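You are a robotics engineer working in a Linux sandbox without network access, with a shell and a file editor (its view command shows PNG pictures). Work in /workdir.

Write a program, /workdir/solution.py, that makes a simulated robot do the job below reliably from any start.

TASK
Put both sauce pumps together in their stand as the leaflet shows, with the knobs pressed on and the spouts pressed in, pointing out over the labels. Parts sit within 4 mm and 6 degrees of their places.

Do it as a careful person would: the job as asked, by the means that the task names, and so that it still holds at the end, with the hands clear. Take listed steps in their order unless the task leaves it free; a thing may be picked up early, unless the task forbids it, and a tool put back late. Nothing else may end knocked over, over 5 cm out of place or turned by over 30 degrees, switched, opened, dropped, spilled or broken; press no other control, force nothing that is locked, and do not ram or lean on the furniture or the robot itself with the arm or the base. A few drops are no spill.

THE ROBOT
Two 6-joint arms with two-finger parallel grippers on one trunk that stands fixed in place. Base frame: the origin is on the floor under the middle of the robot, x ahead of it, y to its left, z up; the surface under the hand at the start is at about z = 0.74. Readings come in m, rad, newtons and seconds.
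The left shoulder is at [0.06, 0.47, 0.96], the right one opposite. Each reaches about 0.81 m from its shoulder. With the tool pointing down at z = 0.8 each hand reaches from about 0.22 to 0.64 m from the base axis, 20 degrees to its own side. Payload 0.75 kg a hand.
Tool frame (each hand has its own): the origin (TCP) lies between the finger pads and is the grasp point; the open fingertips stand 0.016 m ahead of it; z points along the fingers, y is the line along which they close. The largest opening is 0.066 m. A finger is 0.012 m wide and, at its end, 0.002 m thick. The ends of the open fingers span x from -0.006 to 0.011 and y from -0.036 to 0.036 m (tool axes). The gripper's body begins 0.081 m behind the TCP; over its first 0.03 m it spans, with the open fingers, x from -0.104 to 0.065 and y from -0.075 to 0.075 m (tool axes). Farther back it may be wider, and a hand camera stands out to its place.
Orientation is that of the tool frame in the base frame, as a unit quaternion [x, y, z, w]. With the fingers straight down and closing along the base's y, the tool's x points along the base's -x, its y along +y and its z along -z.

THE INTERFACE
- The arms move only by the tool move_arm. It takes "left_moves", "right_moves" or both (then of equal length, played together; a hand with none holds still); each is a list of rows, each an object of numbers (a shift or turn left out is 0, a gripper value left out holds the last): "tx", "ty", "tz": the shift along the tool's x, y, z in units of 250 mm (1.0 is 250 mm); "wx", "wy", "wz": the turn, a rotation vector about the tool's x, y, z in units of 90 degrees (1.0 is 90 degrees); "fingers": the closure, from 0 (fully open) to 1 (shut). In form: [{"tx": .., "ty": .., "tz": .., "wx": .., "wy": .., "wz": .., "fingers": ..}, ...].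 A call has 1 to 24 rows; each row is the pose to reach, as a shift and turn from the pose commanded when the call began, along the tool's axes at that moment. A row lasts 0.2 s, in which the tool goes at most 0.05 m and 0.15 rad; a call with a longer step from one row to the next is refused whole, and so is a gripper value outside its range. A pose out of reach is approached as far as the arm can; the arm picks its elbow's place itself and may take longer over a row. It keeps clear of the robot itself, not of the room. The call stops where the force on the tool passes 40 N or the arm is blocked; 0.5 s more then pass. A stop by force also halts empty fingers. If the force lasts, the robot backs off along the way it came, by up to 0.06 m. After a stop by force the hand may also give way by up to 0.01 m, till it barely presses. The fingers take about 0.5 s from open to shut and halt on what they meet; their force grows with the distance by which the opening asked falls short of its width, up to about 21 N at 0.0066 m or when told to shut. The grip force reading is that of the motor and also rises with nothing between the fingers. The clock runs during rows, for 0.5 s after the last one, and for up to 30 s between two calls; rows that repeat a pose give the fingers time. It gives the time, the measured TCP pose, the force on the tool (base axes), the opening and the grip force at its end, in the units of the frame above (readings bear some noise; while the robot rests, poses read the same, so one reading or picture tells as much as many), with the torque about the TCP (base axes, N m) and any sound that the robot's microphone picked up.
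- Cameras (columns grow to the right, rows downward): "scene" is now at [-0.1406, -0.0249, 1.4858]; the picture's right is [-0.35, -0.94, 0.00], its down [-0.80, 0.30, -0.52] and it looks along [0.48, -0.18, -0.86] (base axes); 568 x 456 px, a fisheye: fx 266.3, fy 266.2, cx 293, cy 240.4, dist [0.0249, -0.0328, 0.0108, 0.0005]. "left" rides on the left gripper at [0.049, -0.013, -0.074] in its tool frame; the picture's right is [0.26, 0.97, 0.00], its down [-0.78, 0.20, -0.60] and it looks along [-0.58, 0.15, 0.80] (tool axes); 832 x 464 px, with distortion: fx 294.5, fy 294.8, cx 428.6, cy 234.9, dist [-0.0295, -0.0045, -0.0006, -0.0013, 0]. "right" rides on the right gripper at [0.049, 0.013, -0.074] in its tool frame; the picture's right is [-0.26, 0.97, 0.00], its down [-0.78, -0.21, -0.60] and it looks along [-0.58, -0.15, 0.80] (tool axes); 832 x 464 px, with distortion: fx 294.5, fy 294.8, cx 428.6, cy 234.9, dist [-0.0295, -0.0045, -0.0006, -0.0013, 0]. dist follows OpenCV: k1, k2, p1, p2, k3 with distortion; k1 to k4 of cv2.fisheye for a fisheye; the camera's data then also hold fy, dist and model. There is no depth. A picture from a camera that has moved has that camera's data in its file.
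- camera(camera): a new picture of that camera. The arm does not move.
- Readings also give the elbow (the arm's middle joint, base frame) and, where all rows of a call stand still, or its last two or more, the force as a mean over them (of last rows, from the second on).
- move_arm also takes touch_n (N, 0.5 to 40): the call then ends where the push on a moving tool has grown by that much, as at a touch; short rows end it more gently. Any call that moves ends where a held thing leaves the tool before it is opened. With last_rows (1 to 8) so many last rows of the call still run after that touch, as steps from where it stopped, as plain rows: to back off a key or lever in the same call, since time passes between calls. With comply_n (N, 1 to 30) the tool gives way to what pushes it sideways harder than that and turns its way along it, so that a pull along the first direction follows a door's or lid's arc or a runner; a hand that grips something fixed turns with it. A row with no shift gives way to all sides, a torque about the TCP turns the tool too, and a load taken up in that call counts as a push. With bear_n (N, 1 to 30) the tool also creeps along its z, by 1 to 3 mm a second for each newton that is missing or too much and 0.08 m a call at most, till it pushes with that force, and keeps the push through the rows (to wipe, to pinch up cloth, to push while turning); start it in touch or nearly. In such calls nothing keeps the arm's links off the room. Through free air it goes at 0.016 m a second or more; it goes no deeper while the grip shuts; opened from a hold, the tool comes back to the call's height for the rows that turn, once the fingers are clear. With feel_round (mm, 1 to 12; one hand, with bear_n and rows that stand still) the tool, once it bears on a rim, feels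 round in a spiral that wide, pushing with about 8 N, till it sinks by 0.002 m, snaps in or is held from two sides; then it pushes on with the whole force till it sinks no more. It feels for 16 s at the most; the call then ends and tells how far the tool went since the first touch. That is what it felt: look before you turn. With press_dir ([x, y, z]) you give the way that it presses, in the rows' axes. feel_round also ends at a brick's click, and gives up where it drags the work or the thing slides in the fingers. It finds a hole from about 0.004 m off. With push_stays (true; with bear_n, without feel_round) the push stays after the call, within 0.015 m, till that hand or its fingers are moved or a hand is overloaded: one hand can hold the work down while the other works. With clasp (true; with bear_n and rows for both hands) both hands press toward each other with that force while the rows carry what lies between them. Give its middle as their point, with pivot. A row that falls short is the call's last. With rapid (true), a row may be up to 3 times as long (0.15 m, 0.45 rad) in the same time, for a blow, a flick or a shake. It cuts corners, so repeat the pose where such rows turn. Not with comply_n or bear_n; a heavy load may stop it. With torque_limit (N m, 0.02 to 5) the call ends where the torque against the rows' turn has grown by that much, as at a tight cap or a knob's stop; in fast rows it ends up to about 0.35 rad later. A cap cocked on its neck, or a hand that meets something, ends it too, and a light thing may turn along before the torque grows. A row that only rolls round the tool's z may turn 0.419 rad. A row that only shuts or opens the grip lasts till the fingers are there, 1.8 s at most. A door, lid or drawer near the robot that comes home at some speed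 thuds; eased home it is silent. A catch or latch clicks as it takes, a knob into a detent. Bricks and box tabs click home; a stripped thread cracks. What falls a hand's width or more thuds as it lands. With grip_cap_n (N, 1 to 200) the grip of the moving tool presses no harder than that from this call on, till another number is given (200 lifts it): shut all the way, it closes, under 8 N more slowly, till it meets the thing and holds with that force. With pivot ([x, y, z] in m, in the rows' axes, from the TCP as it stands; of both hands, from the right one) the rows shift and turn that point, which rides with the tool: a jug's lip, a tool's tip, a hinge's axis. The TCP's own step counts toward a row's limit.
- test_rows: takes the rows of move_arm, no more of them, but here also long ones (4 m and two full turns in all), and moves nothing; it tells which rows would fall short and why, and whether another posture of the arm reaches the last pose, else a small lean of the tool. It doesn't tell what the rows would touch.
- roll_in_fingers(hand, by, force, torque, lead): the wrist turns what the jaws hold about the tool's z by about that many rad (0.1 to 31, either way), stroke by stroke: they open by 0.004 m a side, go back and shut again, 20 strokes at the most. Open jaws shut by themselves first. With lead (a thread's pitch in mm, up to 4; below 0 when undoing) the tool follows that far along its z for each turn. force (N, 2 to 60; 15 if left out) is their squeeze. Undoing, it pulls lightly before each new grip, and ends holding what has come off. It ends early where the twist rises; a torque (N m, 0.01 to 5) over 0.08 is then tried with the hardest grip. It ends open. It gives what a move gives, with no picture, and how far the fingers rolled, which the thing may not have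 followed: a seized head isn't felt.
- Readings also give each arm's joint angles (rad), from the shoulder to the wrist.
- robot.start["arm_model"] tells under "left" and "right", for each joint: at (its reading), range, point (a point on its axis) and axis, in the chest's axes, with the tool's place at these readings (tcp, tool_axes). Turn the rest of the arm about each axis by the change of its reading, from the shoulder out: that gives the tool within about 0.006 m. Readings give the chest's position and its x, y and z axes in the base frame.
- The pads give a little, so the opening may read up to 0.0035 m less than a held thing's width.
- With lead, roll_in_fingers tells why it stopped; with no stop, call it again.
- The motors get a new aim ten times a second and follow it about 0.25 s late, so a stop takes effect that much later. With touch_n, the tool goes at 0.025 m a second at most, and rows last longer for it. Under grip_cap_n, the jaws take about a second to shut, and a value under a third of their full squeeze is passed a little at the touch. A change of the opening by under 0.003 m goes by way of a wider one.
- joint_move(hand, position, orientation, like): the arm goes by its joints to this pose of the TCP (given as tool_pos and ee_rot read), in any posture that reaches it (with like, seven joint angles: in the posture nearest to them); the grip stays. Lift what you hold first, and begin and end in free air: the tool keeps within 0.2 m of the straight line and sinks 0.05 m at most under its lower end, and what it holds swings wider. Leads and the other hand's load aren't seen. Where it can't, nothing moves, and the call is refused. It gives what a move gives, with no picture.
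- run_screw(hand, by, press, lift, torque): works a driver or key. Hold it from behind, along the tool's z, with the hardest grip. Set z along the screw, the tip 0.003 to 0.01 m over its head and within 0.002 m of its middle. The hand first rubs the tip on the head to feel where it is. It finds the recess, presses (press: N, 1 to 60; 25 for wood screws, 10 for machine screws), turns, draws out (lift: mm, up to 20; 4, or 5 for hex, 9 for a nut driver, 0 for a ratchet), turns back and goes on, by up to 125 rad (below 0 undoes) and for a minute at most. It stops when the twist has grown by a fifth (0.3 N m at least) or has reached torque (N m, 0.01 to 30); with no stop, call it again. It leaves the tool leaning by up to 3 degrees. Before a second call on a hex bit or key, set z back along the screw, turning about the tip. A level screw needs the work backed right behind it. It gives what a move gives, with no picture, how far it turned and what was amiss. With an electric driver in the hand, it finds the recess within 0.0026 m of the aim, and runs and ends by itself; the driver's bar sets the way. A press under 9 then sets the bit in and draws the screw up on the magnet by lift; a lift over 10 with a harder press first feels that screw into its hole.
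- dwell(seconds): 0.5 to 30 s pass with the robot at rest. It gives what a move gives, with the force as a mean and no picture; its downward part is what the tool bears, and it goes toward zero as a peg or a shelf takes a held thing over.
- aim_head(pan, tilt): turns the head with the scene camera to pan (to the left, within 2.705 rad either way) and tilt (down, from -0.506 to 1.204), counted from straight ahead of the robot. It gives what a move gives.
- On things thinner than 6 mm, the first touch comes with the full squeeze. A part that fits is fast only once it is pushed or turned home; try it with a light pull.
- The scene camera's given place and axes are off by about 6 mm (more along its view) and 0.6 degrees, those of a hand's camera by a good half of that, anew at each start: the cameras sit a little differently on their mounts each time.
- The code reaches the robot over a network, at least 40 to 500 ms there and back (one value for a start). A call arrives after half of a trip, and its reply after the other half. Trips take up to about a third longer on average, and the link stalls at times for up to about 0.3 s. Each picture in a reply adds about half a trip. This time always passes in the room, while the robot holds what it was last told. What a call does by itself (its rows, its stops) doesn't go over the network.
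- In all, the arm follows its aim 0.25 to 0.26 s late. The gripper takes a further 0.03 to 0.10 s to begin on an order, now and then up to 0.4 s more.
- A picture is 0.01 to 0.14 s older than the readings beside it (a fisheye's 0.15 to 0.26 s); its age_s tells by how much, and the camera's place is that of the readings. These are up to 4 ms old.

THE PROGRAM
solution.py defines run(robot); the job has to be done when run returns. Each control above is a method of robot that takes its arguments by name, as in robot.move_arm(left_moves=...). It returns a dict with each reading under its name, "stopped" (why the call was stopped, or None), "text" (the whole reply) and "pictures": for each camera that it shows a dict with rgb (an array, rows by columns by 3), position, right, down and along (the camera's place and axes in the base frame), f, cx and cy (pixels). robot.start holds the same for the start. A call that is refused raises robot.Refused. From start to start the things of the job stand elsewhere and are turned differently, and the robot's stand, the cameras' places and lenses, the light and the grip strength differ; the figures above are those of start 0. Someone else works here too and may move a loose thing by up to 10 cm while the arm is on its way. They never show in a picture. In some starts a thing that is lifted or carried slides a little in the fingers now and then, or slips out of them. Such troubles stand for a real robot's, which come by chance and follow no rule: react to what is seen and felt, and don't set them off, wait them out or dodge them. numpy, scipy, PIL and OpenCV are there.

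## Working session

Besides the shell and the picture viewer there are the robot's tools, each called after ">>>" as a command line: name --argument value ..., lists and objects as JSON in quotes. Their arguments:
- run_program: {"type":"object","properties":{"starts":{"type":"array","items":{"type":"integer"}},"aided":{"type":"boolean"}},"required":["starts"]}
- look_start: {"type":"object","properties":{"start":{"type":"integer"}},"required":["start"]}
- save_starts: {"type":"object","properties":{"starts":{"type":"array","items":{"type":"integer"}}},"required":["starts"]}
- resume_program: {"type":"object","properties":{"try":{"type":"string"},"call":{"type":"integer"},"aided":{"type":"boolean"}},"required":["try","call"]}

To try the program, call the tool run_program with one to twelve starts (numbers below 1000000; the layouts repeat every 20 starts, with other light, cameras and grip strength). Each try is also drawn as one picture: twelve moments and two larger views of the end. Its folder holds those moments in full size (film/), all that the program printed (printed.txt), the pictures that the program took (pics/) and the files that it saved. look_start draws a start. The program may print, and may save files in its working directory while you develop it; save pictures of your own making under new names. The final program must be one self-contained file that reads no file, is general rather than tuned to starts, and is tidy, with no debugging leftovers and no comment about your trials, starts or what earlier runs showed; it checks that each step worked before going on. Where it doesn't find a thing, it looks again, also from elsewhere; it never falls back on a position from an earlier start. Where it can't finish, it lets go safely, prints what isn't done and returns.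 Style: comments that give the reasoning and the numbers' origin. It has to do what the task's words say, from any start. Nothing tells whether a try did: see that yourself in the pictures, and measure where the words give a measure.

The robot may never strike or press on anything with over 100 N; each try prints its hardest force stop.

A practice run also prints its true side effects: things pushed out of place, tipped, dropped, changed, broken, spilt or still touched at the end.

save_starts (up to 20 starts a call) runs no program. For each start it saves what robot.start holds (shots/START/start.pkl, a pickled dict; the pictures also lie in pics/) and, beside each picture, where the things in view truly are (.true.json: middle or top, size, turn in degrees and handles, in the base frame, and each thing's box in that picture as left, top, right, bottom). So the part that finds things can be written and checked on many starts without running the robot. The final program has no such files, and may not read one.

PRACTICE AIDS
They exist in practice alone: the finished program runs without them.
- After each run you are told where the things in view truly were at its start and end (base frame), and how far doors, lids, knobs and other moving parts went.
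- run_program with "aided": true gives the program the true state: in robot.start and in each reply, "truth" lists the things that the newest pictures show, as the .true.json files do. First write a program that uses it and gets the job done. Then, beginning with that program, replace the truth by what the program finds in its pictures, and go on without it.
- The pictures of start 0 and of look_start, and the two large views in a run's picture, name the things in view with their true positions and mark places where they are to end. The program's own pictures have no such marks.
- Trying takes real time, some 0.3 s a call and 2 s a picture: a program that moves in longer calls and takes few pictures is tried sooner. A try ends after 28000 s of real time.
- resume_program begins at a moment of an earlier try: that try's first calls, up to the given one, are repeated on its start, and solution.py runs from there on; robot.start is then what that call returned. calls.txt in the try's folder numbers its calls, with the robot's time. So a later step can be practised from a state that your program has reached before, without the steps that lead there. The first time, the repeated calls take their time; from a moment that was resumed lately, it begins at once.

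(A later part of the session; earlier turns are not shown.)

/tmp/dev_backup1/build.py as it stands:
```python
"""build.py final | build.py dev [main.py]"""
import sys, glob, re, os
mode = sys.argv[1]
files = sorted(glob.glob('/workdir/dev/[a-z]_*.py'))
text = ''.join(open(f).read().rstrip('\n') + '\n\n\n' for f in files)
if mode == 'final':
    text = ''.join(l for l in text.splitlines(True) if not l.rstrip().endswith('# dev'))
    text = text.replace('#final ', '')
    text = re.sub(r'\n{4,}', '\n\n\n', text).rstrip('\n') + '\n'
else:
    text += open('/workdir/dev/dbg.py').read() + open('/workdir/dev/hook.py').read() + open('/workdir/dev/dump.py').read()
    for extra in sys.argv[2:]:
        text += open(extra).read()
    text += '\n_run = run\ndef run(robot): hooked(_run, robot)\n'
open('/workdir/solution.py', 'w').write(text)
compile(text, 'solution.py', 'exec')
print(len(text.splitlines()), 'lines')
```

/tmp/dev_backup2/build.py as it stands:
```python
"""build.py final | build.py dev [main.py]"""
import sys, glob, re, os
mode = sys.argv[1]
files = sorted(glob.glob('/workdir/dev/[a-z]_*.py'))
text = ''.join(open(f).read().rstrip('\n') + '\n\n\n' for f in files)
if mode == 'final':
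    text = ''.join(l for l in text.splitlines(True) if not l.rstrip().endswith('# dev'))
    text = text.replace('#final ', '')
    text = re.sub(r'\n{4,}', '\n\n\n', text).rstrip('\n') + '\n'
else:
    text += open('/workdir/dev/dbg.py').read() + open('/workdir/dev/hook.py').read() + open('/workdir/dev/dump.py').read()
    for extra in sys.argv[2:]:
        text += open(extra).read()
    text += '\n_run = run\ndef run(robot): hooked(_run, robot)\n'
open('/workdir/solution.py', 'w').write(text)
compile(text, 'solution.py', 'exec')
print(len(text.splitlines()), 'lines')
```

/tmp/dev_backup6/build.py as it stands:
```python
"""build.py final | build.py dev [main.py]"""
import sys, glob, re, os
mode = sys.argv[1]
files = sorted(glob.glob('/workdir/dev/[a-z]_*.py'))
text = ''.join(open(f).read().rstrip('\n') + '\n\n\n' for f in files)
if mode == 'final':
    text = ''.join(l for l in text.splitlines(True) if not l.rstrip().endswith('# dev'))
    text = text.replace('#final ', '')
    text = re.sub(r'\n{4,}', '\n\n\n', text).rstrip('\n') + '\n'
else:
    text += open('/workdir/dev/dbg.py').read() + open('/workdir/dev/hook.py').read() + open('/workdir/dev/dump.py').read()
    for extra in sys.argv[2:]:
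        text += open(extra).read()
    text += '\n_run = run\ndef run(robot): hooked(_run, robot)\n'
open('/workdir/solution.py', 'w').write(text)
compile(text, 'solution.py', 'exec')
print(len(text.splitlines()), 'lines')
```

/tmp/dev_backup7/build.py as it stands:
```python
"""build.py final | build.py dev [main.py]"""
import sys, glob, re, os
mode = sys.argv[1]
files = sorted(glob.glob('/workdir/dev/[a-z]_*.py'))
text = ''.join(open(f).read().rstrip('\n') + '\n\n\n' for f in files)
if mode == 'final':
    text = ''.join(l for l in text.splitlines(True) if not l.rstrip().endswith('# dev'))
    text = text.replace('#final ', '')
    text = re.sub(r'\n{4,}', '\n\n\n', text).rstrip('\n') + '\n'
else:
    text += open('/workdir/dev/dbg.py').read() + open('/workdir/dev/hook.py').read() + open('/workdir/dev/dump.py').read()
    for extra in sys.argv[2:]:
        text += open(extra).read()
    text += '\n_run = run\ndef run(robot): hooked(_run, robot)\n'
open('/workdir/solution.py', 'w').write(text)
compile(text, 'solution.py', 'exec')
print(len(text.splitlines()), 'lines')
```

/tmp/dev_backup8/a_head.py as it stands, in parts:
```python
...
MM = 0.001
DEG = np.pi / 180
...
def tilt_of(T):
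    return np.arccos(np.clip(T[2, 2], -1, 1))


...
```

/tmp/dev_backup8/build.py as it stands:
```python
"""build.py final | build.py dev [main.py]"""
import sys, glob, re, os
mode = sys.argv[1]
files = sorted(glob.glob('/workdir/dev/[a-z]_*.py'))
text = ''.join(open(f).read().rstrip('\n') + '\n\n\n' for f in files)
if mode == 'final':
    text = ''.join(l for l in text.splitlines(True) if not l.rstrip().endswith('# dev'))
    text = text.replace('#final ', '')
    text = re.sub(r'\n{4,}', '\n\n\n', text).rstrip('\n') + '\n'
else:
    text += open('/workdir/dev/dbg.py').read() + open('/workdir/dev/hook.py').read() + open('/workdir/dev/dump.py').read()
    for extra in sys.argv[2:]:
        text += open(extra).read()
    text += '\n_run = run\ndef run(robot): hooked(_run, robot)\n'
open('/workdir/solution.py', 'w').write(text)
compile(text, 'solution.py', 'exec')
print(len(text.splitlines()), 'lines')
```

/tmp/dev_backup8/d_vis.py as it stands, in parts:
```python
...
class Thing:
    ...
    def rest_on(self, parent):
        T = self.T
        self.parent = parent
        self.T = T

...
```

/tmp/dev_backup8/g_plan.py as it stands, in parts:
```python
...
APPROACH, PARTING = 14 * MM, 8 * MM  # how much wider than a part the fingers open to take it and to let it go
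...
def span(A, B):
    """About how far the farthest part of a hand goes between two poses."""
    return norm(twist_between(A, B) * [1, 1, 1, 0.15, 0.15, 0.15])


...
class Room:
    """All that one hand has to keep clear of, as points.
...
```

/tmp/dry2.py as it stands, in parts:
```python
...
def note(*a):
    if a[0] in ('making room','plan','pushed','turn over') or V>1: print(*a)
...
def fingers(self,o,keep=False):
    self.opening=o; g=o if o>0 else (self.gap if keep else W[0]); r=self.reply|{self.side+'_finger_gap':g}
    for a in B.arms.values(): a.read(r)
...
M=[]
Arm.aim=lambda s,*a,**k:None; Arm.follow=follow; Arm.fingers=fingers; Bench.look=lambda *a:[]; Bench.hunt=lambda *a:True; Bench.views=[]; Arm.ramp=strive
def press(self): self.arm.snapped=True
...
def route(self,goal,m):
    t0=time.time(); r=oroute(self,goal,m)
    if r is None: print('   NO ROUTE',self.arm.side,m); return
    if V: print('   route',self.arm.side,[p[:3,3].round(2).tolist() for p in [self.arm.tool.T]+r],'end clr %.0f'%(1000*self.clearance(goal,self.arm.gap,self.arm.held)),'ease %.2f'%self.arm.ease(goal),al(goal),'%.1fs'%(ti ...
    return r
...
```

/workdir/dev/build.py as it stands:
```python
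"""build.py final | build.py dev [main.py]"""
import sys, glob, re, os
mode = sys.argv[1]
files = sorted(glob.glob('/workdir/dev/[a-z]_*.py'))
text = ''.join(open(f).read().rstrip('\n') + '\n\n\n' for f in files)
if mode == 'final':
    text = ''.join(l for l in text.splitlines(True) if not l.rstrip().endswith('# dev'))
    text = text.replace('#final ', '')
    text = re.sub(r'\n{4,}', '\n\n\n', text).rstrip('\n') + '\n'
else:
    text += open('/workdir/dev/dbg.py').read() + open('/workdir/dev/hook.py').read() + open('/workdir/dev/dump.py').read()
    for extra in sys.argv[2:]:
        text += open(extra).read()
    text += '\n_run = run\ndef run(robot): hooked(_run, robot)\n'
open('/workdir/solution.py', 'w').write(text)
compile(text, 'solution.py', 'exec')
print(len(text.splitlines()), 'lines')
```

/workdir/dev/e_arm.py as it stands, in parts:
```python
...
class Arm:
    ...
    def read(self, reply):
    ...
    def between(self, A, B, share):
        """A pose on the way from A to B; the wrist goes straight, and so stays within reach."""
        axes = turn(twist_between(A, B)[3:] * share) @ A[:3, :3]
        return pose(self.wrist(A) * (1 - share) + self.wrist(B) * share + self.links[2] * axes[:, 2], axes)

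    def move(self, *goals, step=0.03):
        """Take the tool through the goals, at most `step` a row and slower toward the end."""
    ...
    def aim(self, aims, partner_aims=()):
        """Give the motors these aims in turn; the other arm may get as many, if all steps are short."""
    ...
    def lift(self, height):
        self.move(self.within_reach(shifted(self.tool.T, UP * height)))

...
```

```bash
cd /workdir; cat > /tmp/drop4.py <<'E'

_travel = travel
RNG = [None]; TIPS = {}
def travel(bench, arm, goal):
    part = arm.held; rng = RNG[0]
    if part is not None and (part.kind, part.side[0]) in TIPS:
        share = TIPS.pop((part.kind, part.side[0]))
        if share:
            way = [arm.tool.T] + (Room(bench, arm).route(goal, 15 * MM) or Room(bench, arm).route(goal, 8 * MM) or [arm.tool.T])
            s = np.r_[0, np.cumsum([span(A, B) + 1e-6 for A, B in zip(way, way[1:])])]; k = np.searchsorted(s, share * s[-1])
            arm.move(*way[1:k], arm.between(way[k - 1], way[k], (share * s[-1] - s[k - 1]) / (s[k] - s[k - 1])))
        note('DROP', part.name, part.at * 1000, 'tilt', round(tilt_of(part.T) / DEG))
        arm.held = None; arm.fingers(arm.gap + 0.008); arm.aim([arm.q] * 3)
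        arm.held = part; arm.fingers(0)
    _travel(bench, arm, goal)

def scenario():
    for f in sorted(os.listdir('/tmp/queue')):
        try: os.rename('/tmp/queue/' + f, '/tmp/queue_done/' + f); return eval(open('/tmp/queue_done/' + f).read())
        except OSError: pass
    return {}

_let_go = let_go
def let_go(arm, parent):
    if arm.held.kind == 'spout' and parent is not None and TIPS.get('hook'):
        part, arm.held = arm.held, None
        part.rest_on(parent); arm.fingers(arm.width + PARTING); arm.lift(0.04)
    else: _let_go(arm, parent)

_assemble = assemble
def assemble(bench, part):
    if part.kind == TIPS.get('stop'): raise SystemError('enough')
    _assemble(bench, part)

_job = run
def run(robot):
    RNG[0] = np.random.default_rng(int(robot.start['pictures']['scene']['rgb'].sum()))
    TIPS.update(scenario()); note('SCENARIO', TIPS); print(TIPS)
    try: _job(robot)
    except SystemError: print('stopped as planned')
E
rm -f /tmp/queue/*; python - <<'E'
S=[{('spout','l'):0,('spout','r'):0,'hook':1},
{('spout','l'):0,('spout','r'):0,'hook':1},
{('spout','l'):0,('spout','r'):0,('knob','l'):.3},
{('spout','l'):.3,('spout','r'):.5,('knob','r'):.6},
{('barrel','l'):.15,('barrel','r'):.4,('spout','l'):0},
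{('barrel','l'):.3,('barrel','r'):.6,('lid','l'):.3},
{('barrel','l'):.5,('barrel','r'):.2,('lid','r'):.5},
{('barrel','l'):.75,('barrel','r'):.85,('piston','r'):.3},
{('lid','l'):.15,('lid','r'):.7,('knob','l'):.8},
{('piston','l'):.5,('piston','r'):.15,('lid','l'):.5},
{('spring','l'):.3,('spring','r'):.6,('lid','r'):.3}]
for i,s in enumerate(S): open('/tmp/queue/%02d'%i,'w').write(repr(s))
E
export OMP_NUM_THREADS=1; python dev/build.py dev /tmp/drop4.py; sed -i 's/^Arm.aim=lambda/hunt_at_seat=lambda *a:True\nArm.aim=lambda/' /tmp/dry2.py; timeout 300 python /tmp/dry2.py all 3 2>&1 | tail -4 | cut -c1-150; rm -f runs/01*/look*.pkl runs/02[0-2]*/look*.pkl
```

```text
2311 lines
knob of the yellow pump plan left lean 40.0 [-0.82  0.84  1.64  1.18  0.66 -2.05] [-1.04  0.96  0.84 -0.01  0.64  0.01]
pushed [15.  0.  0.  0.  0. 15.]
20 [0.05 0.25]
19s
```

>>> run_program --starts '[140,141,142,143,145,146,148,149,150,153,158]' --aided true

```text
start 140: the program ran to its end; ended at 1150 s after 637 calls; force stops 0; side effects: none; picture: runs/031_start140/film.png
truly, at the start (base frame, m): pump stand middle [0.525, -0.061, 0.765], turned -106.0 degrees; red jar middle [0.66, 0.3, 0.791], turned -90.0 degrees; pump barrel middle [0.685, 0.225, 0.788], turned -90.0 degrees; valve ball middle [0.465, 0.15, 0.762], turned -90.0 degrees; pump spring middle [0.54, 0.15, 0.762], turned -90.0 degrees; red piston middle [0.675, -0.25, 0.784], turned -90.0 degrees; pump lid middle [0.515, 0.3, 0.756], turned -90.0 degrees; yellow jar middle [0.66, -0.4, 0.791], turned -90.0 degrees; pump barrel middle [0.685, -0.325, 0.788], turned -90.0 degrees; valve ball middle [0.465, -0.25, 0.762], turned -90.0 degrees; pump spring middle [0.54, -0.25, 0.762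], turned -90.0 degrees; yellow piston middle [0.675, 0.15, 0.784], turned -90.0 degrees; pump lid middle [0.515, -0.4, 0.756], turned -90.0 degrees; pump spout middle [0.579, 0.218, 0.77], turned -90.0 degrees; red knob middle [0.475, -0.318, 0.756], turned -90.0 degrees; pump spout middle [0.579, -0.318, 0.77], turned -90.0 degrees
truly, at the end (base frame, m): pump stand middle [0.511, -0.06, 0.765], turned -91.0 degrees; red jar middle [0.511, -0.01, 0.795], turned -91.0 degrees; red piston middle [0.51, -0.01, 0.85], turned -45.0 degrees; pump lid middle [0.51, -0.011, 0.848], turned -91.0 degrees; yellow jar middle [0.509, -0.109, 0.795], turned -91.0 degrees; yellow piston middle [0.509, -0.108, 0.85], turned -123.0 degrees; pump lid middle [0.508, -0.108, 0.848], turned -91.0 degrees; pump spout middle [0.458, -0.009, 0.873], turned -92.0 degrees; red knob middle [0.51, -0.01, 0.894], turned 0.0 degrees; pump spout middle [0.456, -0.107, 0.873], turned -91.0 degrees; yellow knob middle [0.509, -0.108, 0.894], turned -63.0 degrees; sauce pump set parts tray middle [0.575, -0.33, 0.762], turned -90.0 degrees; sauce pump set parts tray middle [0.574, 0.231, 0.762], turned -90.0 degrees
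{('barrel', 'l'): 0.5, ('barrel', 'r'): 0.2, ('lid', 'r'): 0.5}
Both pumps are together.

start 141: the program ran to its end; ended at 703 s after 506 calls; force stops 0; side effects: none; picture: runs/031_start141/film.png
truly, at the start (base frame, m): pump stand middle [0.546, -0.052, 0.765], turned -85.0 degrees; red jar middle [0.645, 0.308, 0.791], turned -87.0 degrees; pump barrel middle [0.674, 0.234, 0.788], turned -87.0 degrees; valve ball middle [0.459, 0.146, 0.762], turned -87.0 degrees; pump spring middle [0.534, 0.151, 0.762], turned -87.0 degrees; red piston middle [0.662, -0.256, 0.784], turned -89.0 degrees; pump lid middle [0.5, 0.299, 0.756], turned -87.0 degrees; yellow jar middle [0.65, -0.406, 0.791], turned -89.0 degrees; pump barrel middle [0.673, -0.331, 0.788], turned -89.0 degrees; valve ball middle [0.452, -0.261, 0.762], turned -89.0 degrees; pump spring middle [0.527, -0.259, 0.762], turned -89.0 degrees; yellow piston middle [0.669, 0.159, 0.784], turned -87.0 degrees; pump lid middle [0.505, -0.41, 0.756], turned -89.0 degrees; pump spout middle [0.568, 0.221, 0.77], turned -87.0 degrees; red knob middle [0.463, -0.328, 0.756], turned -89.0 degrees; pump spout middle [0.567, -0.326, 0.77], turned -89.0 degrees
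truly, at the end (base frame, m): pump stand middle [0.405, -0.055, 0.765], turned -89.0 degrees; red jar middle [0.405, -0.006, 0.795], turned -90.0 degrees; red piston middle [0.406, -0.006, 0.85], turned -44.0 degrees; pump lid middle [0.405, -0.006, 0.848], turned -90.0 degrees; yellow jar middle [0.406, -0.105, 0.795], turned -89.0 degrees; yellow piston middle [0.407, -0.104, 0.85], turned -120.0 degrees; pump lid middle [0.407, -0.104, 0.848], turned -89.0 degrees; pump spout middle [0.353, -0.006, 0.873], turned -90.0 degrees; red knob middle [0.463, -0.329, 0.756], turned -89.0 degrees; pump spout middle [0.583, -0.327, 0.75], turned 36.0 degrees; yellow knob middle [0.465, 0.215, 0.756], turned -87.0 degrees; sauce pump set parts tray middle [0.563, -0.338, 0.762], turned -89.0 degrees; sauce pump set parts tray middle [0.564, 0.233, 0.762], turned -87.0 degrees
{('spout', 'l'): 0, ('spout', 'r'): 0, 'hook': 1}
Stopped: no hand can take the spout of the yellow pump.
Not in place: spout of the yellow pump, knob of the red pump, knob of the yellow pump.
The stand is not back where it stood.

start 142: the program ran to its end; ended at 950 s after 610 calls; force stops 0; side effects: none; picture: runs/031_start142/film.png
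truly, at the start (base frame, m): pump stand middle [0.557, -0.049, 0.765], turned -79.0 degrees; red jar middle [0.66, 0.3, 0.791], turned -90.0 degrees; pump barrel middle [0.685, 0.225, 0.788], turned -90.0 degrees; valve ball middle [0.465, 0.15, 0.762], turned -90.0 degrees; pump spring middle [0.54, 0.15, 0.762], turned -90.0 degrees; red piston middle [0.618, -0.238, 0.784], turned -84.0 degrees; pump lid middle [0.515, 0.3, 0.756], turned -90.0 degrees; yellow jar middle [0.618, -0.389, 0.791], turned -84.0 degrees; pump barrel middle [0.635, -0.312, 0.788], turned -84.0 degrees; valve ball middle [0.409, -0.26, 0.762], turned -84.0 degrees; pump spring middle [0.483, -0.252, 0.762], turned -84.0 degrees; yellow piston middle [0.675, 0.15, 0.784], turned -90.0 degrees; pump lid middle [0.474, -0.404, 0.756], turned -84.0 degrees; pump spout middle [0.579, 0.218, 0.77], turned -90.0 degrees; red knob middle [0.426, -0.327, 0.756], turned -84.0 degrees; pump spout middle [0.529, -0.316, 0.77], turned -84.0 degrees
truly, at the end (base frame, m): pump stand middle [0.54, -0.049, 0.765], turned -91.0 degrees; red jar middle [0.54, 0.0, 0.795], turned -91.0 degrees; red piston middle [0.539, 0.0, 0.85], turned -56.0 degrees; pump lid middle [0.539, -0.001, 0.848], turned -91.0 degrees; yellow jar middle [0.538, -0.098, 0.795], turned -91.0 degrees; yellow piston middle [0.537, -0.098, 0.85], turned -122.0 degrees; pump lid middle [0.538, -0.097, 0.848], turned -91.0 degrees; pump spout middle [0.487, 0.0, 0.874], turned -91.0 degrees; red knob middle [0.539, 0.0, 0.894], turned -7.0 degrees; pump spout middle [0.485, -0.096, 0.874], turned -91.0 degrees; yellow knob middle [0.537, -0.098, 0.894], turned -64.0 degrees; sauce pump set parts tray middle [0.527, -0.328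, 0.762], turned -84.0 degrees; sauce pump set parts tray middle [0.575, 0.23, 0.762], turned -90.0 degrees
{('spout', 'l'): 0, ('spout', 'r'): 0, 'hook': 1}
Both pumps are together.

start 143: the program ran to its end; ended at 1270 s after 803 calls; force stops 0; side effects: none; picture: runs/031_start143/film.png
truly, at the start (base frame, m): pump stand middle [0.529, -0.056, 0.765], turned -75.0 degrees; red jar middle [0.653, 0.284, 0.791], turned -90.0 degrees; pump barrel middle [0.677, 0.209, 0.788], turned -90.0 degrees; valve ball middle [0.457, 0.136, 0.762], turned -90.0 degrees; pump spring middle [0.532, 0.135, 0.762], turned -90.0 degrees; red piston middle [0.655, -0.245, 0.784], turned -87.0 degrees; pump lid middle [0.508, 0.286, 0.756], turned -90.0 degrees; yellow jar middle [0.649, -0.396, 0.791], turned -87.0 degrees; pump barrel middle [0.669, -0.32, 0.788], turned -87.0 degrees; valve ball middle [0.445, -0.258, 0.762], turned -87.0 degrees; pump spring middle [0.52, -0.253, 0.762], turned -87.0 degrees; yellow piston middle [0.667, 0.134, 0.784], turned -90.0 degrees; pump lid middle [0.504, -0.404, 0.756], turned -87.0 degrees; pump spout middle [0.571, 0.203, 0.77], turned -90.0 degrees; red knob middle [0.459, -0.325, 0.756], turned -87.0 degrees; pump spout middle [0.563, -0.319, 0.77], turned -87.0 degrees
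truly, at the end (base frame, m): pump stand middle [0.52, -0.057, 0.765], turned -90.0 degrees; red jar middle [0.519, -0.008, 0.795], turned -90.0 degrees; red piston middle [0.519, -0.008, 0.85], turned -55.0 degrees; pump lid middle [0.519, -0.008, 0.848], turned -90.0 degrees; yellow jar middle [0.519, -0.106, 0.795], turned -90.0 degrees; yellow piston middle [0.519, -0.105, 0.85], turned -122.0 degrees; pump lid middle [0.518, -0.105, 0.848], turned -90.0 degrees; pump spout middle [0.466, -0.006, 0.873], turned -94.0 degrees; red knob middle [0.519, -0.008, 0.894], turned -135.0 degrees; pump spout middle [0.466, -0.105, 0.873], turned -90.0 degrees; yellow knob middle [0.519, -0.105, 0.894], turned -64.0 degrees; sauce pump set parts tray middle [0.56, -0.331, 0.762], turned -87.0 degrees; sauce pump set parts tray middle [0.568, 0.215, 0.762], turned -90.0 degrees
{('spout', 'l'): 0, ('spout', 'r'): 0, ('knob', 'l'): 0.3}
Both pumps are together.

start 145: the program ran to its end; ended at 668 s after 383 calls; force stops 0; side effects: none; picture: runs/031_start145/film.png
truly, at the start (base frame, m): pump stand middle [0.592, -0.041, 0.765], turned -78.0 degrees; red jar middle [0.66, 0.3, 0.791], turned -90.0 degrees; pump barrel middle [0.685, 0.225, 0.788], turned -90.0 degrees; valve ball middle [0.465, 0.15, 0.762], turned -90.0 degrees; pump spring middle [0.54, 0.15, 0.762], turned -90.0 degrees; red piston middle [0.641, -0.247, 0.784], turned -95.0 degrees; pump lid middle [0.515, 0.3, 0.756], turned -90.0 degrees; yellow jar middle [0.614, -0.395, 0.791], turned -95.0 degrees; pump barrel middle [0.645, -0.323, 0.788], turned -95.0 degrees; valve ball middle [0.432, -0.23, 0.762], turned -95.0 degrees; pump spring middle [0.507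, -0.236, 0.762], turned -95.0 degrees; yellow piston middle [0.675, 0.15, 0.784], turned -90.0 degrees; pump lid middle [0.469, -0.384, 0.756], turned -95.0 degrees; pump spout middle [0.579, 0.218, 0.77], turned -90.0 degrees; red knob middle [0.436, -0.299, 0.756], turned -95.0 degrees; pump spout middle [0.54, -0.307, 0.77], turned -95.0 degrees
truly, at the end (base frame, m): pump stand middle [0.415, -0.04, 0.765], turned -90.0 degrees; red jar middle [0.415, 0.009, 0.795], turned -89.0 degrees; pump barrel middle [0.416, 0.009, 0.796], turned -163.0 degrees; red piston middle [0.416, 0.009, 0.85], turned -137.0 degrees; pump lid middle [0.515, 0.3, 0.756], turned -90.0 degrees; yellow jar middle [0.416, -0.089, 0.795], turned -90.0 degrees; pump barrel middle [0.417, -0.089, 0.796], turned -32.0 degrees; yellow piston middle [0.717, 0.139, 0.753], turned -104.0 degrees; pump lid middle [0.469, -0.383, 0.756], turned -94.0 degrees; pump spout middle [0.579, 0.218, 0.77], turned -90.0 degrees; red knob middle [0.436, -0.298, 0.756], turned -94.0 degrees; pump spout middle [0.539, -0.306, 0.77], turned -94.0 degrees; yellow knob middle [0.475, 0.218, 0.756], turned -90.0 degrees; sauce pump set parts tray middle [0.535, -0.318, 0.762], turned -94.0 degrees; sauce pump set parts tray middle [0.575, 0.23, 0.762], turned -90.0 degrees
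{('piston', 'l'): 0.5, ('piston', 'r'): 0.15, ('lid', 'l'): 0.5}
Stopped: no hand can take the piston of the yellow pump.
Not in place: piston of the yellow pump, lid of the red pump, lid of the yellow pump, spout of the red pump, spout of the yellow pump, knob of the red pump, knob of the yellow pump.
The stand is not back where it stood.

start 146: the program ran to its end; ended at 884 s after 624 calls; force stops 0; side effects: none; picture: runs/031_start146/film.png
truly, at the start (base frame, m): pump stand middle [0.572, -0.059, 0.765], turned -98.0 degrees; red jar middle [0.654, 0.309, 0.791], turned -91.0 degrees; pump barrel middle [0.678, 0.233, 0.788], turned -91.0 degrees; valve ball middle [0.457, 0.161, 0.762], turned -91.0 degrees; pump spring middle [0.532, 0.16, 0.762], turned -91.0 degrees; red piston middle [0.665, -0.251, 0.784], turned -88.0 degrees; pump lid middle [0.509, 0.31, 0.756], turned -91.0 degrees; yellow jar middle [0.655, -0.401, 0.791], turned -88.0 degrees; pump barrel middle [0.677, -0.325, 0.788], turned -88.0 degrees; valve ball middle [0.455, -0.258, 0.762], turned -88.0 degrees; pump spring middle [0.53, -0.255, 0.762], turned -88.0 degrees; yellow piston middle [0.667, 0.158, 0.784], turned -91.0 degrees; pump lid middle [0.51, -0.406, 0.756], turned -88.0 degrees; pump spout middle [0.572, 0.228, 0.77], turned -91.0 degrees; red knob middle [0.467, -0.326, 0.756], turned -88.0 degrees; pump spout middle [0.571, -0.322, 0.77], turned -88.0 degrees
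truly, at the end (base frame, m): pump stand middle [0.557, -0.058, 0.765], turned -90.0 degrees; red jar middle [0.556, -0.009, 0.795], turned -90.0 degrees; red piston middle [0.555, -0.01, 0.85], turned -42.0 degrees; pump lid middle [0.555, -0.01, 0.848], turned -90.0 degrees; yellow jar middle [0.556, -0.107, 0.795], turned -90.0 degrees; yellow piston middle [0.555, -0.107, 0.85], turned -124.0 degrees; pump lid middle [0.556, -0.107, 0.848], turned -90.0 degrees; pump spout middle [0.503, -0.011, 0.873], turned -89.0 degrees; red knob middle [0.555, -0.01, 0.894], turned -87.0 degrees; pump spout middle [0.504, -0.107, 0.874], turned -90.0 degrees; yellow knob middle [0.555, -0.107, 0.894], turned 175.0 degrees; sauce pump set parts tray middle [0.568, -0.334, 0.762], turned -88.0 degrees; sauce pump set parts tray middle [0.568, 0.24, 0.762], turned -91.0 degrees
{('barrel', 'l'): 0.15, ('barrel', 'r'): 0.4, ('spout', 'l'): 0}
Both pumps are together.

start 148: the program ran to its end; ended at 1094 s after 760 calls; force stops 0; side effects: none; picture: runs/031_start148/film.png
truly, at the start (base frame, m): pump stand middle [0.506, -0.03, 0.765], turned -93.0 degrees; red jar middle [0.66, 0.3, 0.791], turned -90.0 degrees; pump barrel middle [0.685, 0.225, 0.788], turned -90.0 degrees; valve ball middle [0.465, 0.15, 0.762], turned -90.0 degrees; pump spring middle [0.54, 0.15, 0.762], turned -90.0 degrees; red piston middle [0.64, -0.241, 0.784], turned -92.0 degrees; pump lid middle [0.515, 0.3, 0.756], turned -90.0 degrees; yellow jar middle [0.62, -0.391, 0.791], turned -92.0 degrees; pump barrel middle [0.647, -0.317, 0.788], turned -92.0 degrees; valve ball middle [0.43, -0.235, 0.762], turned -92.0 degrees; pump spring middle [0.505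, -0.237, 0.762], turned -92.0 degrees; yellow piston middle [0.675, 0.15, 0.784], turned -90.0 degrees; pump lid middle [0.475, -0.386, 0.756], turned -92.0 degrees; pump spout middle [0.579, 0.218, 0.77], turned -90.0 degrees; red knob middle [0.438, -0.303, 0.756], turned -92.0 degrees; pump spout middle [0.541, -0.306, 0.77], turned -92.0 degrees
truly, at the end (base frame, m): pump stand middle [0.493, -0.029, 0.765], turned -89.0 degrees; red jar middle [0.491, 0.02, 0.795], turned -89.0 degrees; red piston middle [0.49, 0.02, 0.85], turned -43.0 degrees; pump lid middle [0.49, 0.019, 0.848], turned -89.0 degrees; yellow jar middle [0.492, -0.078, 0.795], turned -89.0 degrees; yellow piston middle [0.492, -0.078, 0.85], turned -123.0 degrees; pump lid middle [0.492, -0.078, 0.848], turned -89.0 degrees; pump spout middle [0.438, 0.018, 0.873], turned -89.0 degrees; red knob middle [0.49, 0.02, 0.894], turned -103.0 degrees; pump spout middle [0.44, -0.078, 0.873], turned -89.0 degrees; yellow knob middle [0.492, -0.078, 0.894], turned -165.0 degrees; sauce pump set parts tray middle [0.537, -0.318, 0.762], turned -92.0 degrees; sauce pump set parts tray middle [0.575, 0.23, 0.762], turned -90.0 degrees
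{('barrel', 'l'): 0.75, ('barrel', 'r'): 0.85, ('piston', 'r'): 0.3}
Both pumps are together.

start 149: the program ran to its end; ended at 976 s after 595 calls; force stops 0; side effects: none; picture: runs/031_start149/film.png
truly, at the start (base frame, m): pump stand middle [0.572, -0.045, 0.765], turned -77.0 degrees; red jar middle [0.66, 0.3, 0.791], turned -90.0 degrees; pump barrel middle [0.685, 0.225, 0.788], turned -90.0 degrees; valve ball middle [0.465, 0.15, 0.762], turned -90.0 degrees; pump spring middle [0.54, 0.15, 0.762], turned -90.0 degrees; red piston middle [0.652, -0.262, 0.784], turned -87.0 degrees; pump lid middle [0.515, 0.3, 0.756], turned -90.0 degrees; yellow jar middle [0.646, -0.412, 0.791], turned -87.0 degrees; pump barrel middle [0.666, -0.336, 0.788], turned -87.0 degrees; valve ball middle [0.443, -0.273, 0.762], turned -87.0 degrees; pump spring middle [0.517, -0.269, 0.762], turned -87.0 degrees; yellow piston middle [0.675, 0.15, 0.784], turned -90.0 degrees; pump lid middle [0.501, -0.42, 0.756], turned -87.0 degrees; pump spout middle [0.579, 0.218, 0.77], turned -90.0 degrees; red knob middle [0.456, -0.341, 0.756], turned -87.0 degrees; pump spout middle [0.56, -0.335, 0.77], turned -87.0 degrees
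truly, at the end (base frame, m): pump stand middle [0.423, -0.061, 0.765], turned -91.0 degrees; red jar middle [0.424, -0.012, 0.795], turned -91.0 degrees; red piston middle [0.424, -0.012, 0.85], turned -61.0 degrees; pump lid middle [0.424, -0.012, 0.848], turned -91.0 degrees; yellow jar middle [0.422, -0.112, 0.795], turned -91.0 degrees; yellow piston middle [0.421, -0.111, 0.85], turned -120.0 degrees; pump lid middle [0.422, -0.111, 0.848], turned -91.0 degrees; pump spout middle [0.372, -0.011, 0.873], turned -91.0 degrees; red knob middle [0.443, -0.097, 0.86], turned -24.0 degrees; pump spout middle [0.37, -0.11, 0.873], turned -91.0 degrees; yellow knob middle [0.475, 0.218, 0.756], turned -90.0 degrees; sauce pump set parts tray middle [0.557, -0.347, 0.762], turned -87.0 degrees; sauce pump set parts tray middle [0.575, 0.23, 0.762], turned -90.0 degrees
{('lid', 'l'): 0.15, ('lid', 'r'): 0.7, ('knob', 'l'): 0.8}
Stopped: no hand can take the knob of the red pump.
Not in place: knob of the red pump, knob of the yellow pump.
The stand is not back where it stood.

start 150: the program ran to its end; ended at 964 s after 634 calls; force stops 0; side effects: none; picture: runs/031_start150/film.png
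truly, at the start (base frame, m): pump stand middle [0.497, -0.036, 0.765], turned -95.0 degrees; red jar middle [0.65, 0.303, 0.791], turned -89.0 degrees; pump barrel middle [0.675, 0.228, 0.788], turned -89.0 degrees; valve ball middle [0.456, 0.151, 0.762], turned -89.0 degrees; pump spring middle [0.531, 0.152, 0.762], turned -89.0 degrees; red piston middle [0.661, -0.248, 0.784], turned -96.0 degrees; pump lid middle [0.505, 0.301, 0.756], turned -89.0 degrees; yellow jar middle [0.629, -0.395, 0.791], turned -96.0 degrees; pump barrel middle [0.663, -0.323, 0.788], turned -96.0 degrees; valve ball middle [0.453, -0.224, 0.762], turned -96.0 degrees; pump spring middle [0.527, -0.232, 0.762], turned -96.0 degrees; yellow piston middle [0.666, 0.153, 0.784], turned -89.0 degrees; pump lid middle [0.485, -0.379, 0.756], turned -96.0 degrees; pump spout middle [0.569, 0.22, 0.77], turned -89.0 degrees; red knob middle [0.455, -0.293, 0.756], turned -96.0 degrees; pump spout middle [0.558, -0.304, 0.77], turned -96.0 degrees
truly, at the end (base frame, m): pump stand middle [0.489, -0.035, 0.765], turned -91.0 degrees; red jar middle [0.489, 0.014, 0.795], turned -91.0 degrees; red piston middle [0.488, 0.014, 0.85], turned -58.0 degrees; pump lid middle [0.488, 0.014, 0.848], turned -91.0 degrees; yellow jar middle [0.487, -0.084, 0.795], turned -91.0 degrees; yellow piston middle [0.487, -0.083, 0.85], turned -123.0 degrees; pump lid middle [0.487, -0.083, 0.848], turned -91.0 degrees; pump spout middle [0.436, 0.015, 0.873], turned -92.0 degrees; red knob middle [0.488, 0.014, 0.894], turned -118.0 degrees; pump spout middle [0.435, -0.082, 0.873], turned -91.0 degrees; yellow knob middle [0.487, -0.083, 0.894], turned -64.0 degrees; sauce pump set parts tray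 middle [0.553, -0.316, 0.762], turned -97.0 degrees; sauce pump set parts tray middle [0.565, 0.232, 0.762], turned -89.0 degrees
{('spring', 'l'): 0.3, ('spring', 'r'): 0.6, ('lid', 'r'): 0.3}
Both pumps are together.

start 153: the program ran to its end; ended at 777 s after 483 calls; force stops 0; side effects: none; picture: runs/031_start153/film.png
truly, at the start (base frame, m): pump stand middle [0.606, -0.063, 0.765], turned -93.0 degrees; red jar middle [0.651, 0.295, 0.791], turned -90.0 degrees; pump barrel middle [0.676, 0.219, 0.788], turned -90.0 degrees; valve ball middle [0.455, 0.145, 0.762], turned -90.0 degrees; pump spring middle [0.53, 0.145, 0.762], turned -90.0 degrees; red piston middle [0.623, -0.251, 0.784], turned -85.0 degrees; pump lid middle [0.506, 0.295, 0.756], turned -90.0 degrees; yellow jar middle [0.622, -0.402, 0.791], turned -85.0 degrees; pump barrel middle [0.64, -0.325, 0.788], turned -85.0 degrees; valve ball middle [0.414, -0.271, 0.762], turned -85.0 degrees; pump spring middle [0.489, -0.264, 0.762], turned -85.0 degrees; yellow piston middle [0.665, 0.145, 0.784], turned -90.0 degrees; pump lid middle [0.478, -0.415, 0.756], turned -85.0 degrees; pump spout middle [0.569, 0.213, 0.77], turned -90.0 degrees; red knob middle [0.431, -0.337, 0.756], turned -85.0 degrees; pump spout middle [0.534, -0.328, 0.77], turned -85.0 degrees
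truly, at the end (base frame, m): pump stand middle [0.413, -0.063, 0.765], turned -90.0 degrees; red jar middle [0.414, -0.014, 0.795], turned -90.0 degrees; red piston middle [0.414, -0.015, 0.851], turned -45.0 degrees; pump lid middle [0.414, -0.015, 0.848], turned -90.0 degrees; yellow jar middle [0.412, -0.114, 0.795], turned -91.0 degrees; yellow piston middle [0.412, -0.113, 0.85], turned -121.0 degrees; pump lid middle [0.413, -0.113, 0.848], turned -91.0 degrees; pump spout middle [0.443, 0.084, 0.75], turned 135.0 degrees; red knob middle [0.431, -0.337, 0.756], turned -85.0 degrees; pump spout middle [0.534, -0.328, 0.77], turned -85.0 degrees; yellow knob middle [0.465, 0.214, 0.756], turned -90.0 degrees; sauce pump set parts tray middle [0.531, -0.34, 0.762], turned -85.0 degrees; sauce pump set parts tray middle [0.565, 0.225, 0.762], turned -90.0 degrees
{('spout', 'l'): 0.3, ('spout', 'r'): 0.5, ('knob', 'r'): 0.6}
Stopped: no hand can take the spout of the red pump.
Not in place: spout of the red pump, spout of the yellow pump, knob of the red pump, knob of the yellow pump.
The stand is not back where it stood.

start 158: the program ran to its end; ended at 1086 s after 742 calls; force stops 0; side effects: none; picture: runs/031_start158/film.png
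truly, at the start (base frame, m): pump stand middle [0.597, -0.048, 0.765], turned -112.0 degrees; red jar middle [0.66, 0.3, 0.791], turned -90.0 degrees; pump barrel middle [0.685, 0.225, 0.788], turned -90.0 degrees; valve ball middle [0.465, 0.15, 0.762], turned -90.0 degrees; pump spring middle [0.54, 0.15, 0.762], turned -90.0 degrees; red piston middle [0.647, -0.241, 0.784], turned -90.0 degrees; pump lid middle [0.515, 0.3, 0.756], turned -90.0 degrees; yellow jar middle [0.633, -0.391, 0.791], turned -90.0 degrees; pump barrel middle [0.658, -0.316, 0.788], turned -90.0 degrees; valve ball middle [0.437, -0.243, 0.762], turned -90.0 degrees; pump spring middle [0.512, -0.242, 0.762], turned -90.0 degrees; yellow piston middle [0.675, 0.15, 0.784], turned -90.0 degrees; pump lid middle [0.488, -0.392, 0.756], turned -90.0 degrees; pump spout middle [0.579, 0.218, 0.77], turned -90.0 degrees; red knob middle [0.448, -0.311, 0.756], turned -90.0 degrees; pump spout middle [0.552, -0.31, 0.77], turned -90.0 degrees
truly, at the end (base frame, m): pump stand middle [0.588, -0.046, 0.765], turned -94.0 degrees; red jar middle [0.59, 0.003, 0.795], turned -94.0 degrees; red piston middle [0.589, 0.003, 0.85], turned -56.0 degrees; pump lid middle [0.589, 0.002, 0.848], turned -94.0 degrees; yellow jar middle [0.584, -0.095, 0.795], turned -94.0 degrees; yellow piston middle [0.583, -0.094, 0.85], turned -127.0 degrees; pump lid middle [0.583, -0.094, 0.848], turned -94.0 degrees; pump spout middle [0.537, 0.006, 0.873], turned -93.0 degrees; red knob middle [0.589, 0.003, 0.894], turned -90.0 degrees; pump spout middle [0.531, -0.091, 0.873], turned -93.0 degrees; yellow knob middle [0.583, -0.094, 0.894], turned -82.0 degrees; sauce pump set parts tray middle [0.547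, -0.322, 0.762], turned -90.0 degrees; sauce pump set parts tray middle [0.575, 0.23, 0.762], turned -90.0 degrees
{('barrel', 'l'): 0.3, ('barrel', 'r'): 0.6, ('lid', 'l'): 0.3}
Both pumps are together.
```

```bash
cd /workdir; ls /tmp/queue dev/resume.txt; python dev/build.py final && cp solution.py /tmp/solution_final_v4.py; sh /tmp/rs.sh 031 34 | grep -v " all valve ball \[[^]]*\] t[0-9]*$" | sed 's/valve ball \[[^]]*\] t[0-9]*;\? \?//g' | grep -v "TROUBLE [2-9] no hand\|^ all *$" | cut -c1-125
```

```text
/tmp/queue:
2108 lines
031_start140
[101] DROP barrel red [576.81 131.08 865.79] tilt 1
[104] TROUBLE 0 the barrel red missing
[112] hunt barrel red 1 0.58 [577.01 128.88 787.85] [0.36 -1.59]
[163] DROP barrel yellow [665.38 -326.91 891.98] tilt 1
[166] TROUBLE 0 the barrel yellow missing
[174] hunt barrel yellow 1 0.6 [666.84 -327.72 787.78] [0.07 -5.32]
[429] DROP lid yellow [476.22 -311.75 916.05] tilt 0
[432] TROUBLE 0 the lid yellow missing
[441] hunt lid yellow 1 0.78 [476.94 -312.69 774.52] [0.59 0.16]
031_start141
[432] DROP spout red [584.2 231.43 780.52] tilt 0
[435] TROUBLE 0 the spout red missing
[444] hunt spout red 1 0.7 [563.09 229.27 769.44] [1.01 3.38]
[482] DROP spout yellow [585.71 -316.91 782.79] tilt 0
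[485] TROUBLE 0 the spout yellow missing
 all spout [583 -327 750] t93
[494] hunt spout yellow 27 0.47 [579.69 -317.26 749.02] [90.85 -2.28]
[494] TROUBLE 1 no hand can take the spout yellow
031_start142
[412] DROP spout red [604.1 230.05 782.96] tilt 0
[415] TROUBLE 0 the spout red missing
 all spout [579 222 750] t93
[424] hunt spout red 27 0.59 [582.19 234.02 749.76] [98.9 60.08]
[454] TROUBLE 1 the spout red does not sit right
[463] swivel left [-0.39 -0.17 0.13 -0.88 0.22 -91.43]
[478] DROP spout yellow [563.73 -302.39 781.69] tilt 0
[481] TROUBLE 0 the spout yellow missing
[490] hunt spout yellow 1 0.65 [541.5 -305.29 769.69] [0.36 6.79]
031_start143
[16] TROUBLE 0 the stand missing
[356] TROUBLE 0 the lid red missing
[367] hunt lid red 1 0.79 [521.26 292.86 755.97] [0.48 19.4 ]
[418] TROUBLE 1 the lid red does not enter the piston red
[423] hunt lid red 49 0.68 [400.69 -7.84 918.72] [1.22 0.97]
[498] DROP spout red [597.31 205.55 781.05] tilt 0
[501] TROUBLE 0 the spout red missing
 all spout [576 215 752] t100
[510] hunt spout red 27 0.45 [581.09 215.25 750.6 ] [107.72 38.08]
[510] turn over left [0.31 0.29 0.75] [94. -150. 30.09 18.88] [0.75 -2.79 20.04]
[530] TROUBLE 1 the spout red missing
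 all spout [344 281 747] t98
[570] hunt spout red 61 0.46 [365.38 12.49 872.77] [0.74 -89.52]
[570] TROUBLE 2 the spout red does not sit right
[579] swivel right [1.26 -0.01 -0.66 0.89 -1.92 -89.95]
 all spout [343 -9 872] t4
[595] DROP spout yellow [589.79 -315.63 782.12] tilt 0
[598] TROUBLE 0 the spout yellow missing
[607] hunt spout yellow 1 0.67 [567.7 -315.87 769.89] [0.47 0.98]
 all spout [343 -9 873] t4
[645] DROP knob red [463.29 -317.04 913.79] tilt 0
[648] TROUBLE 0 the knob red missing
 all spout [343 -9 873] t4; red knob [452 -238 758] t61
[657] hunt knob red 27 0.7 [456.24 -233.28 756.99] [60.46 133.05]
[657] turn over right [0.34 -0.27 0.75] [61. 150. 9.46 6.5 ] [-0. 0. 17.]
[675] TROUBLE 1 the knob red missing
 all spout [343 -9 873] t4; red knob [328 -268 754] t59
[684] hunt knob red 27 0.71 [330.56 -265.48 754.21] [60.17 124.48]
[684] turn over right [0.34 -0.41 0.74] [0. 180. 22.84 37.5 ] [-0. 0. 13.]
[703] TROUBLE 2 the knob red missing
031_start145
[283] DROP piston red [555.01 -146.71 865. ] tilt 0
[286] TROUBLE 0 the piston red missing
 all red piston [555 -169 757] t82
[295] hunt piston red 27 0.78 [550.72 -170.55 756.72] [82. 177.53]
[295] turn over right [0.3 -0.37 0.74] [0. -135. 30.34 52.5 ] [-0. 0. 63.]
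[313] TROUBLE 1 the piston red missing
[322] hunt piston red 1 0.79 [296.31 -365.67 778.52] [0.25 -6.71]
[360] DROP piston yellow [667.88 153.27 842.41] tilt 0
[363] TROUBLE 0 the piston yellow missing
 all yellow piston [717 139 753] t96
[371] hunt piston yellow 27 0.66 [716.25 136.68 753.69] [96.97 125.37]
[371] TROUBLE 1 no hand can take the piston yellow
031_start146
[106] DROP barrel red [681.8 237.08 847.06] tilt 1
[109] TROUBLE 0 the barrel red missing
[117] hunt barrel red 1 0.71 [682.1 235.74 788.23] [0.66 2.93]
[167] DROP barrel yellow [616.2 -264.48 915.64] tilt 0
[170] TROUBLE 0 the barrel yellow missing
[179] hunt barrel yellow 1 0.58 [617.65 -263.95 788.5 ] [0.24 -3. ]
[465] DROP spout red [602. 227. 782.17] tilt 0
[468] TROUBLE 0 the spout red missing
 all spout [571 228 771] t7
[477] hunt spout red 1 0.74 [579.98 227.51 769.62] [7.26 5.17]
031_start148
[86] TROUBLE 0 the jar red does not enter the stand
[91] hunt jar red 49 0.79 [424.11 -4.06 867.3 ] [1.02 -1.01]
[153] DROP barrel red [490.17 52.7 866.1 ] tilt 1
[156] TROUBLE 0 the barrel red missing
[166] hunt barrel red 1 0.67 [488.4 51.12 784.46] [0.1 0.7]
[216] TROUBLE 0 the barrel yellow missing
[226] hunt barrel yellow 1 0.7 [649.39 -325.35 788.76] [0.37 -0.93]
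[237] DROP barrel yellow [445.61 -137.44 867.14] tilt 0
[240] TROUBLE 1 the barrel yellow missing
 all barrel [512 -157 764] t78
[278] hunt barrel yellow 243 0.08 [515.95 297.34 761.14] [89.47 133.26]
[278] TROUBLE 2 the barrel yellow is not to be found
[286] hunt barrel yellow 27 0.73 [513.22 -169.01 765.54] [78.5 -52.37]
[286] turn over right [0.31 -0.32 0.74] [0. -150. 33.8 45. ] [0. 0. 55.]
[305] TROUBLE 3 the barrel yellow missing
[314] hunt barrel yellow 1 0.81 [309.82 -318.92 783.43] [0.41 -1.55]
[491] DROP piston yellow [628.03 110.84 864.94] tilt 0
[494] TROUBLE 0 the piston yellow missing
[502] hunt piston yellow 1 0.76 [628.81 110.38 784.99] [1.67 -3.75]
031_start149
[352] DROP lid red [500.97 297.27 847.73] tilt 0
[355] TROUBLE 0 the lid red missing
[364] hunt lid red 1 0.74 [500.71 299.22 756.82] [0.61 0.39]
[372] TROUBLE 1 the lid red missing
[383] hunt lid red 1 0.78 [501.39 296.74 756.6 ] [0.25 8.71]
[432] TROUBLE 0 the lid yellow missing
[544] hunt spout yellow 61 0.54 [360.83 -113.07 872.21] [1.21 0.11]
[553] DROP knob red [432.84 -99.32 916.92] tilt 0
[556] TROUBLE 0 the knob red missing
 all red knob [443 -97 860] t3
[583] hunt knob red 27 0.53 [484.05 -71.55 762.32] [108.1 -82.52]
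[583] TROUBLE 1 no hand can take the knob red
031_start150
[226] DROP spring red [520.69 168. 861.14] tilt 0
[229] TROUBLE 0 the spring red missing
[238] hunt spring red 1 0.76 [519.92 167.27 761.52] [2.91 -4.79]
[272] DROP spring yellow [469.66 -153.8 866.19] tilt 0
[275] TROUBLE 0 the spring yellow missing
 all spring [499 -155 751] t90
[284] hunt spring yellow 27 0.43 [488.95 -151.73 750.85] [94.81 -166.12]
[284] turn over right [0.31 -0.34 0.78] [180. -120. 47.7 37.5] [-0. -0. 29.]
[302] TROUBLE 1 the spring yellow missing
[311] hunt spring yellow 1 0.79 [308.34 -340.92 756.65] [1.72 0.55]
 all spring [415 -82 792] t180
 all spring [415 -82 792] t180
[438] DROP lid yellow [477. -363.9 911.97] tilt 0
[441] TROUBLE 0 the lid yellow missing
[450] hunt lid yellow 1 0.83 [478.83 -364.91 755.9 ] [0.68 -5.85]
 all spring [416 -82 792] t180
031_start153
[383] TROUBLE 0 the lid yellow missing
[384] TROUBLE 1 stopped in row 1 (right hand): the held thing left the tool; the commanded pose is now the measured one
[395] hunt lid yellow 1 0.77 [477.78 -405.09 756. ] [0.46 0.17]
[442] DROP spout red [575.91 216.53 910.78] tilt 0
[445] TROUBLE 0 the spout red missing
 all spout [443 84 750] t68
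[471] hunt spout red 1 0.58 [507.5 60.27 774.72] [3.8 177.33]
[471] TROUBLE 1 no hand can take the spout red
031_start158
[32] TROUBLE 0 the stand is not at the work place
[129] DROP barrel red [642.94 188.07 864.8 ] tilt 0
[132] TROUBLE 0 the barrel red missing
[140] hunt barrel red 1 0.65 [643.28 187.52 787.75] [0.33 0.13]
[187] DROP barrel yellow [535.95 -198.6 867.14] tilt 0
[190] TROUBLE 0 the barrel yellow missing
 all barrel [562 -248 759] t90
[199] hunt barrel yellow 27 0.77 [563.96 -254.53 759.34] [90.2 -178.89]
[199] turn over right [0.32 -0.39 0.74] [0. 135. 45.47 45. ] [0. 0. 33.]
[218] TROUBLE 1 the barrel yellow missing
[227] hunt barrel yellow 27 0.76 [277.85 -391.13 754.46] [89.55 94.03]
[227] turn over right [0.32 -0.35 0.76] [90. -90. 9.87 7.5 ] [0. 0. 33.]
[245] TROUBLE 2 the barrel yellow missing
 all barrel [321 -389 755] t90
[254] hunt barrel yellow 27 0.83 [321.22 -393.66 753.98] [90.03 0.24]
[254] turn over right [0.32 -0.25 0.74] [0. -30. 37.56 52.5 ] [-0. 0. 55.]
[273] TROUBLE 3 the barrel yellow missing
[284] hunt barrel yellow 1 0.76 [318.43 -252.24 784.12] [0.09 1.96]
[499] DROP lid red [521.93 295.17 914.63] tilt 0
[502] TROUBLE 0 the lid red missing
[511] hunt lid red 1 0.73 [521.39 295.69 756.63] [0.85 -0.69]ls: cannot access 'dev/resume.txt': No such file or directory
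```

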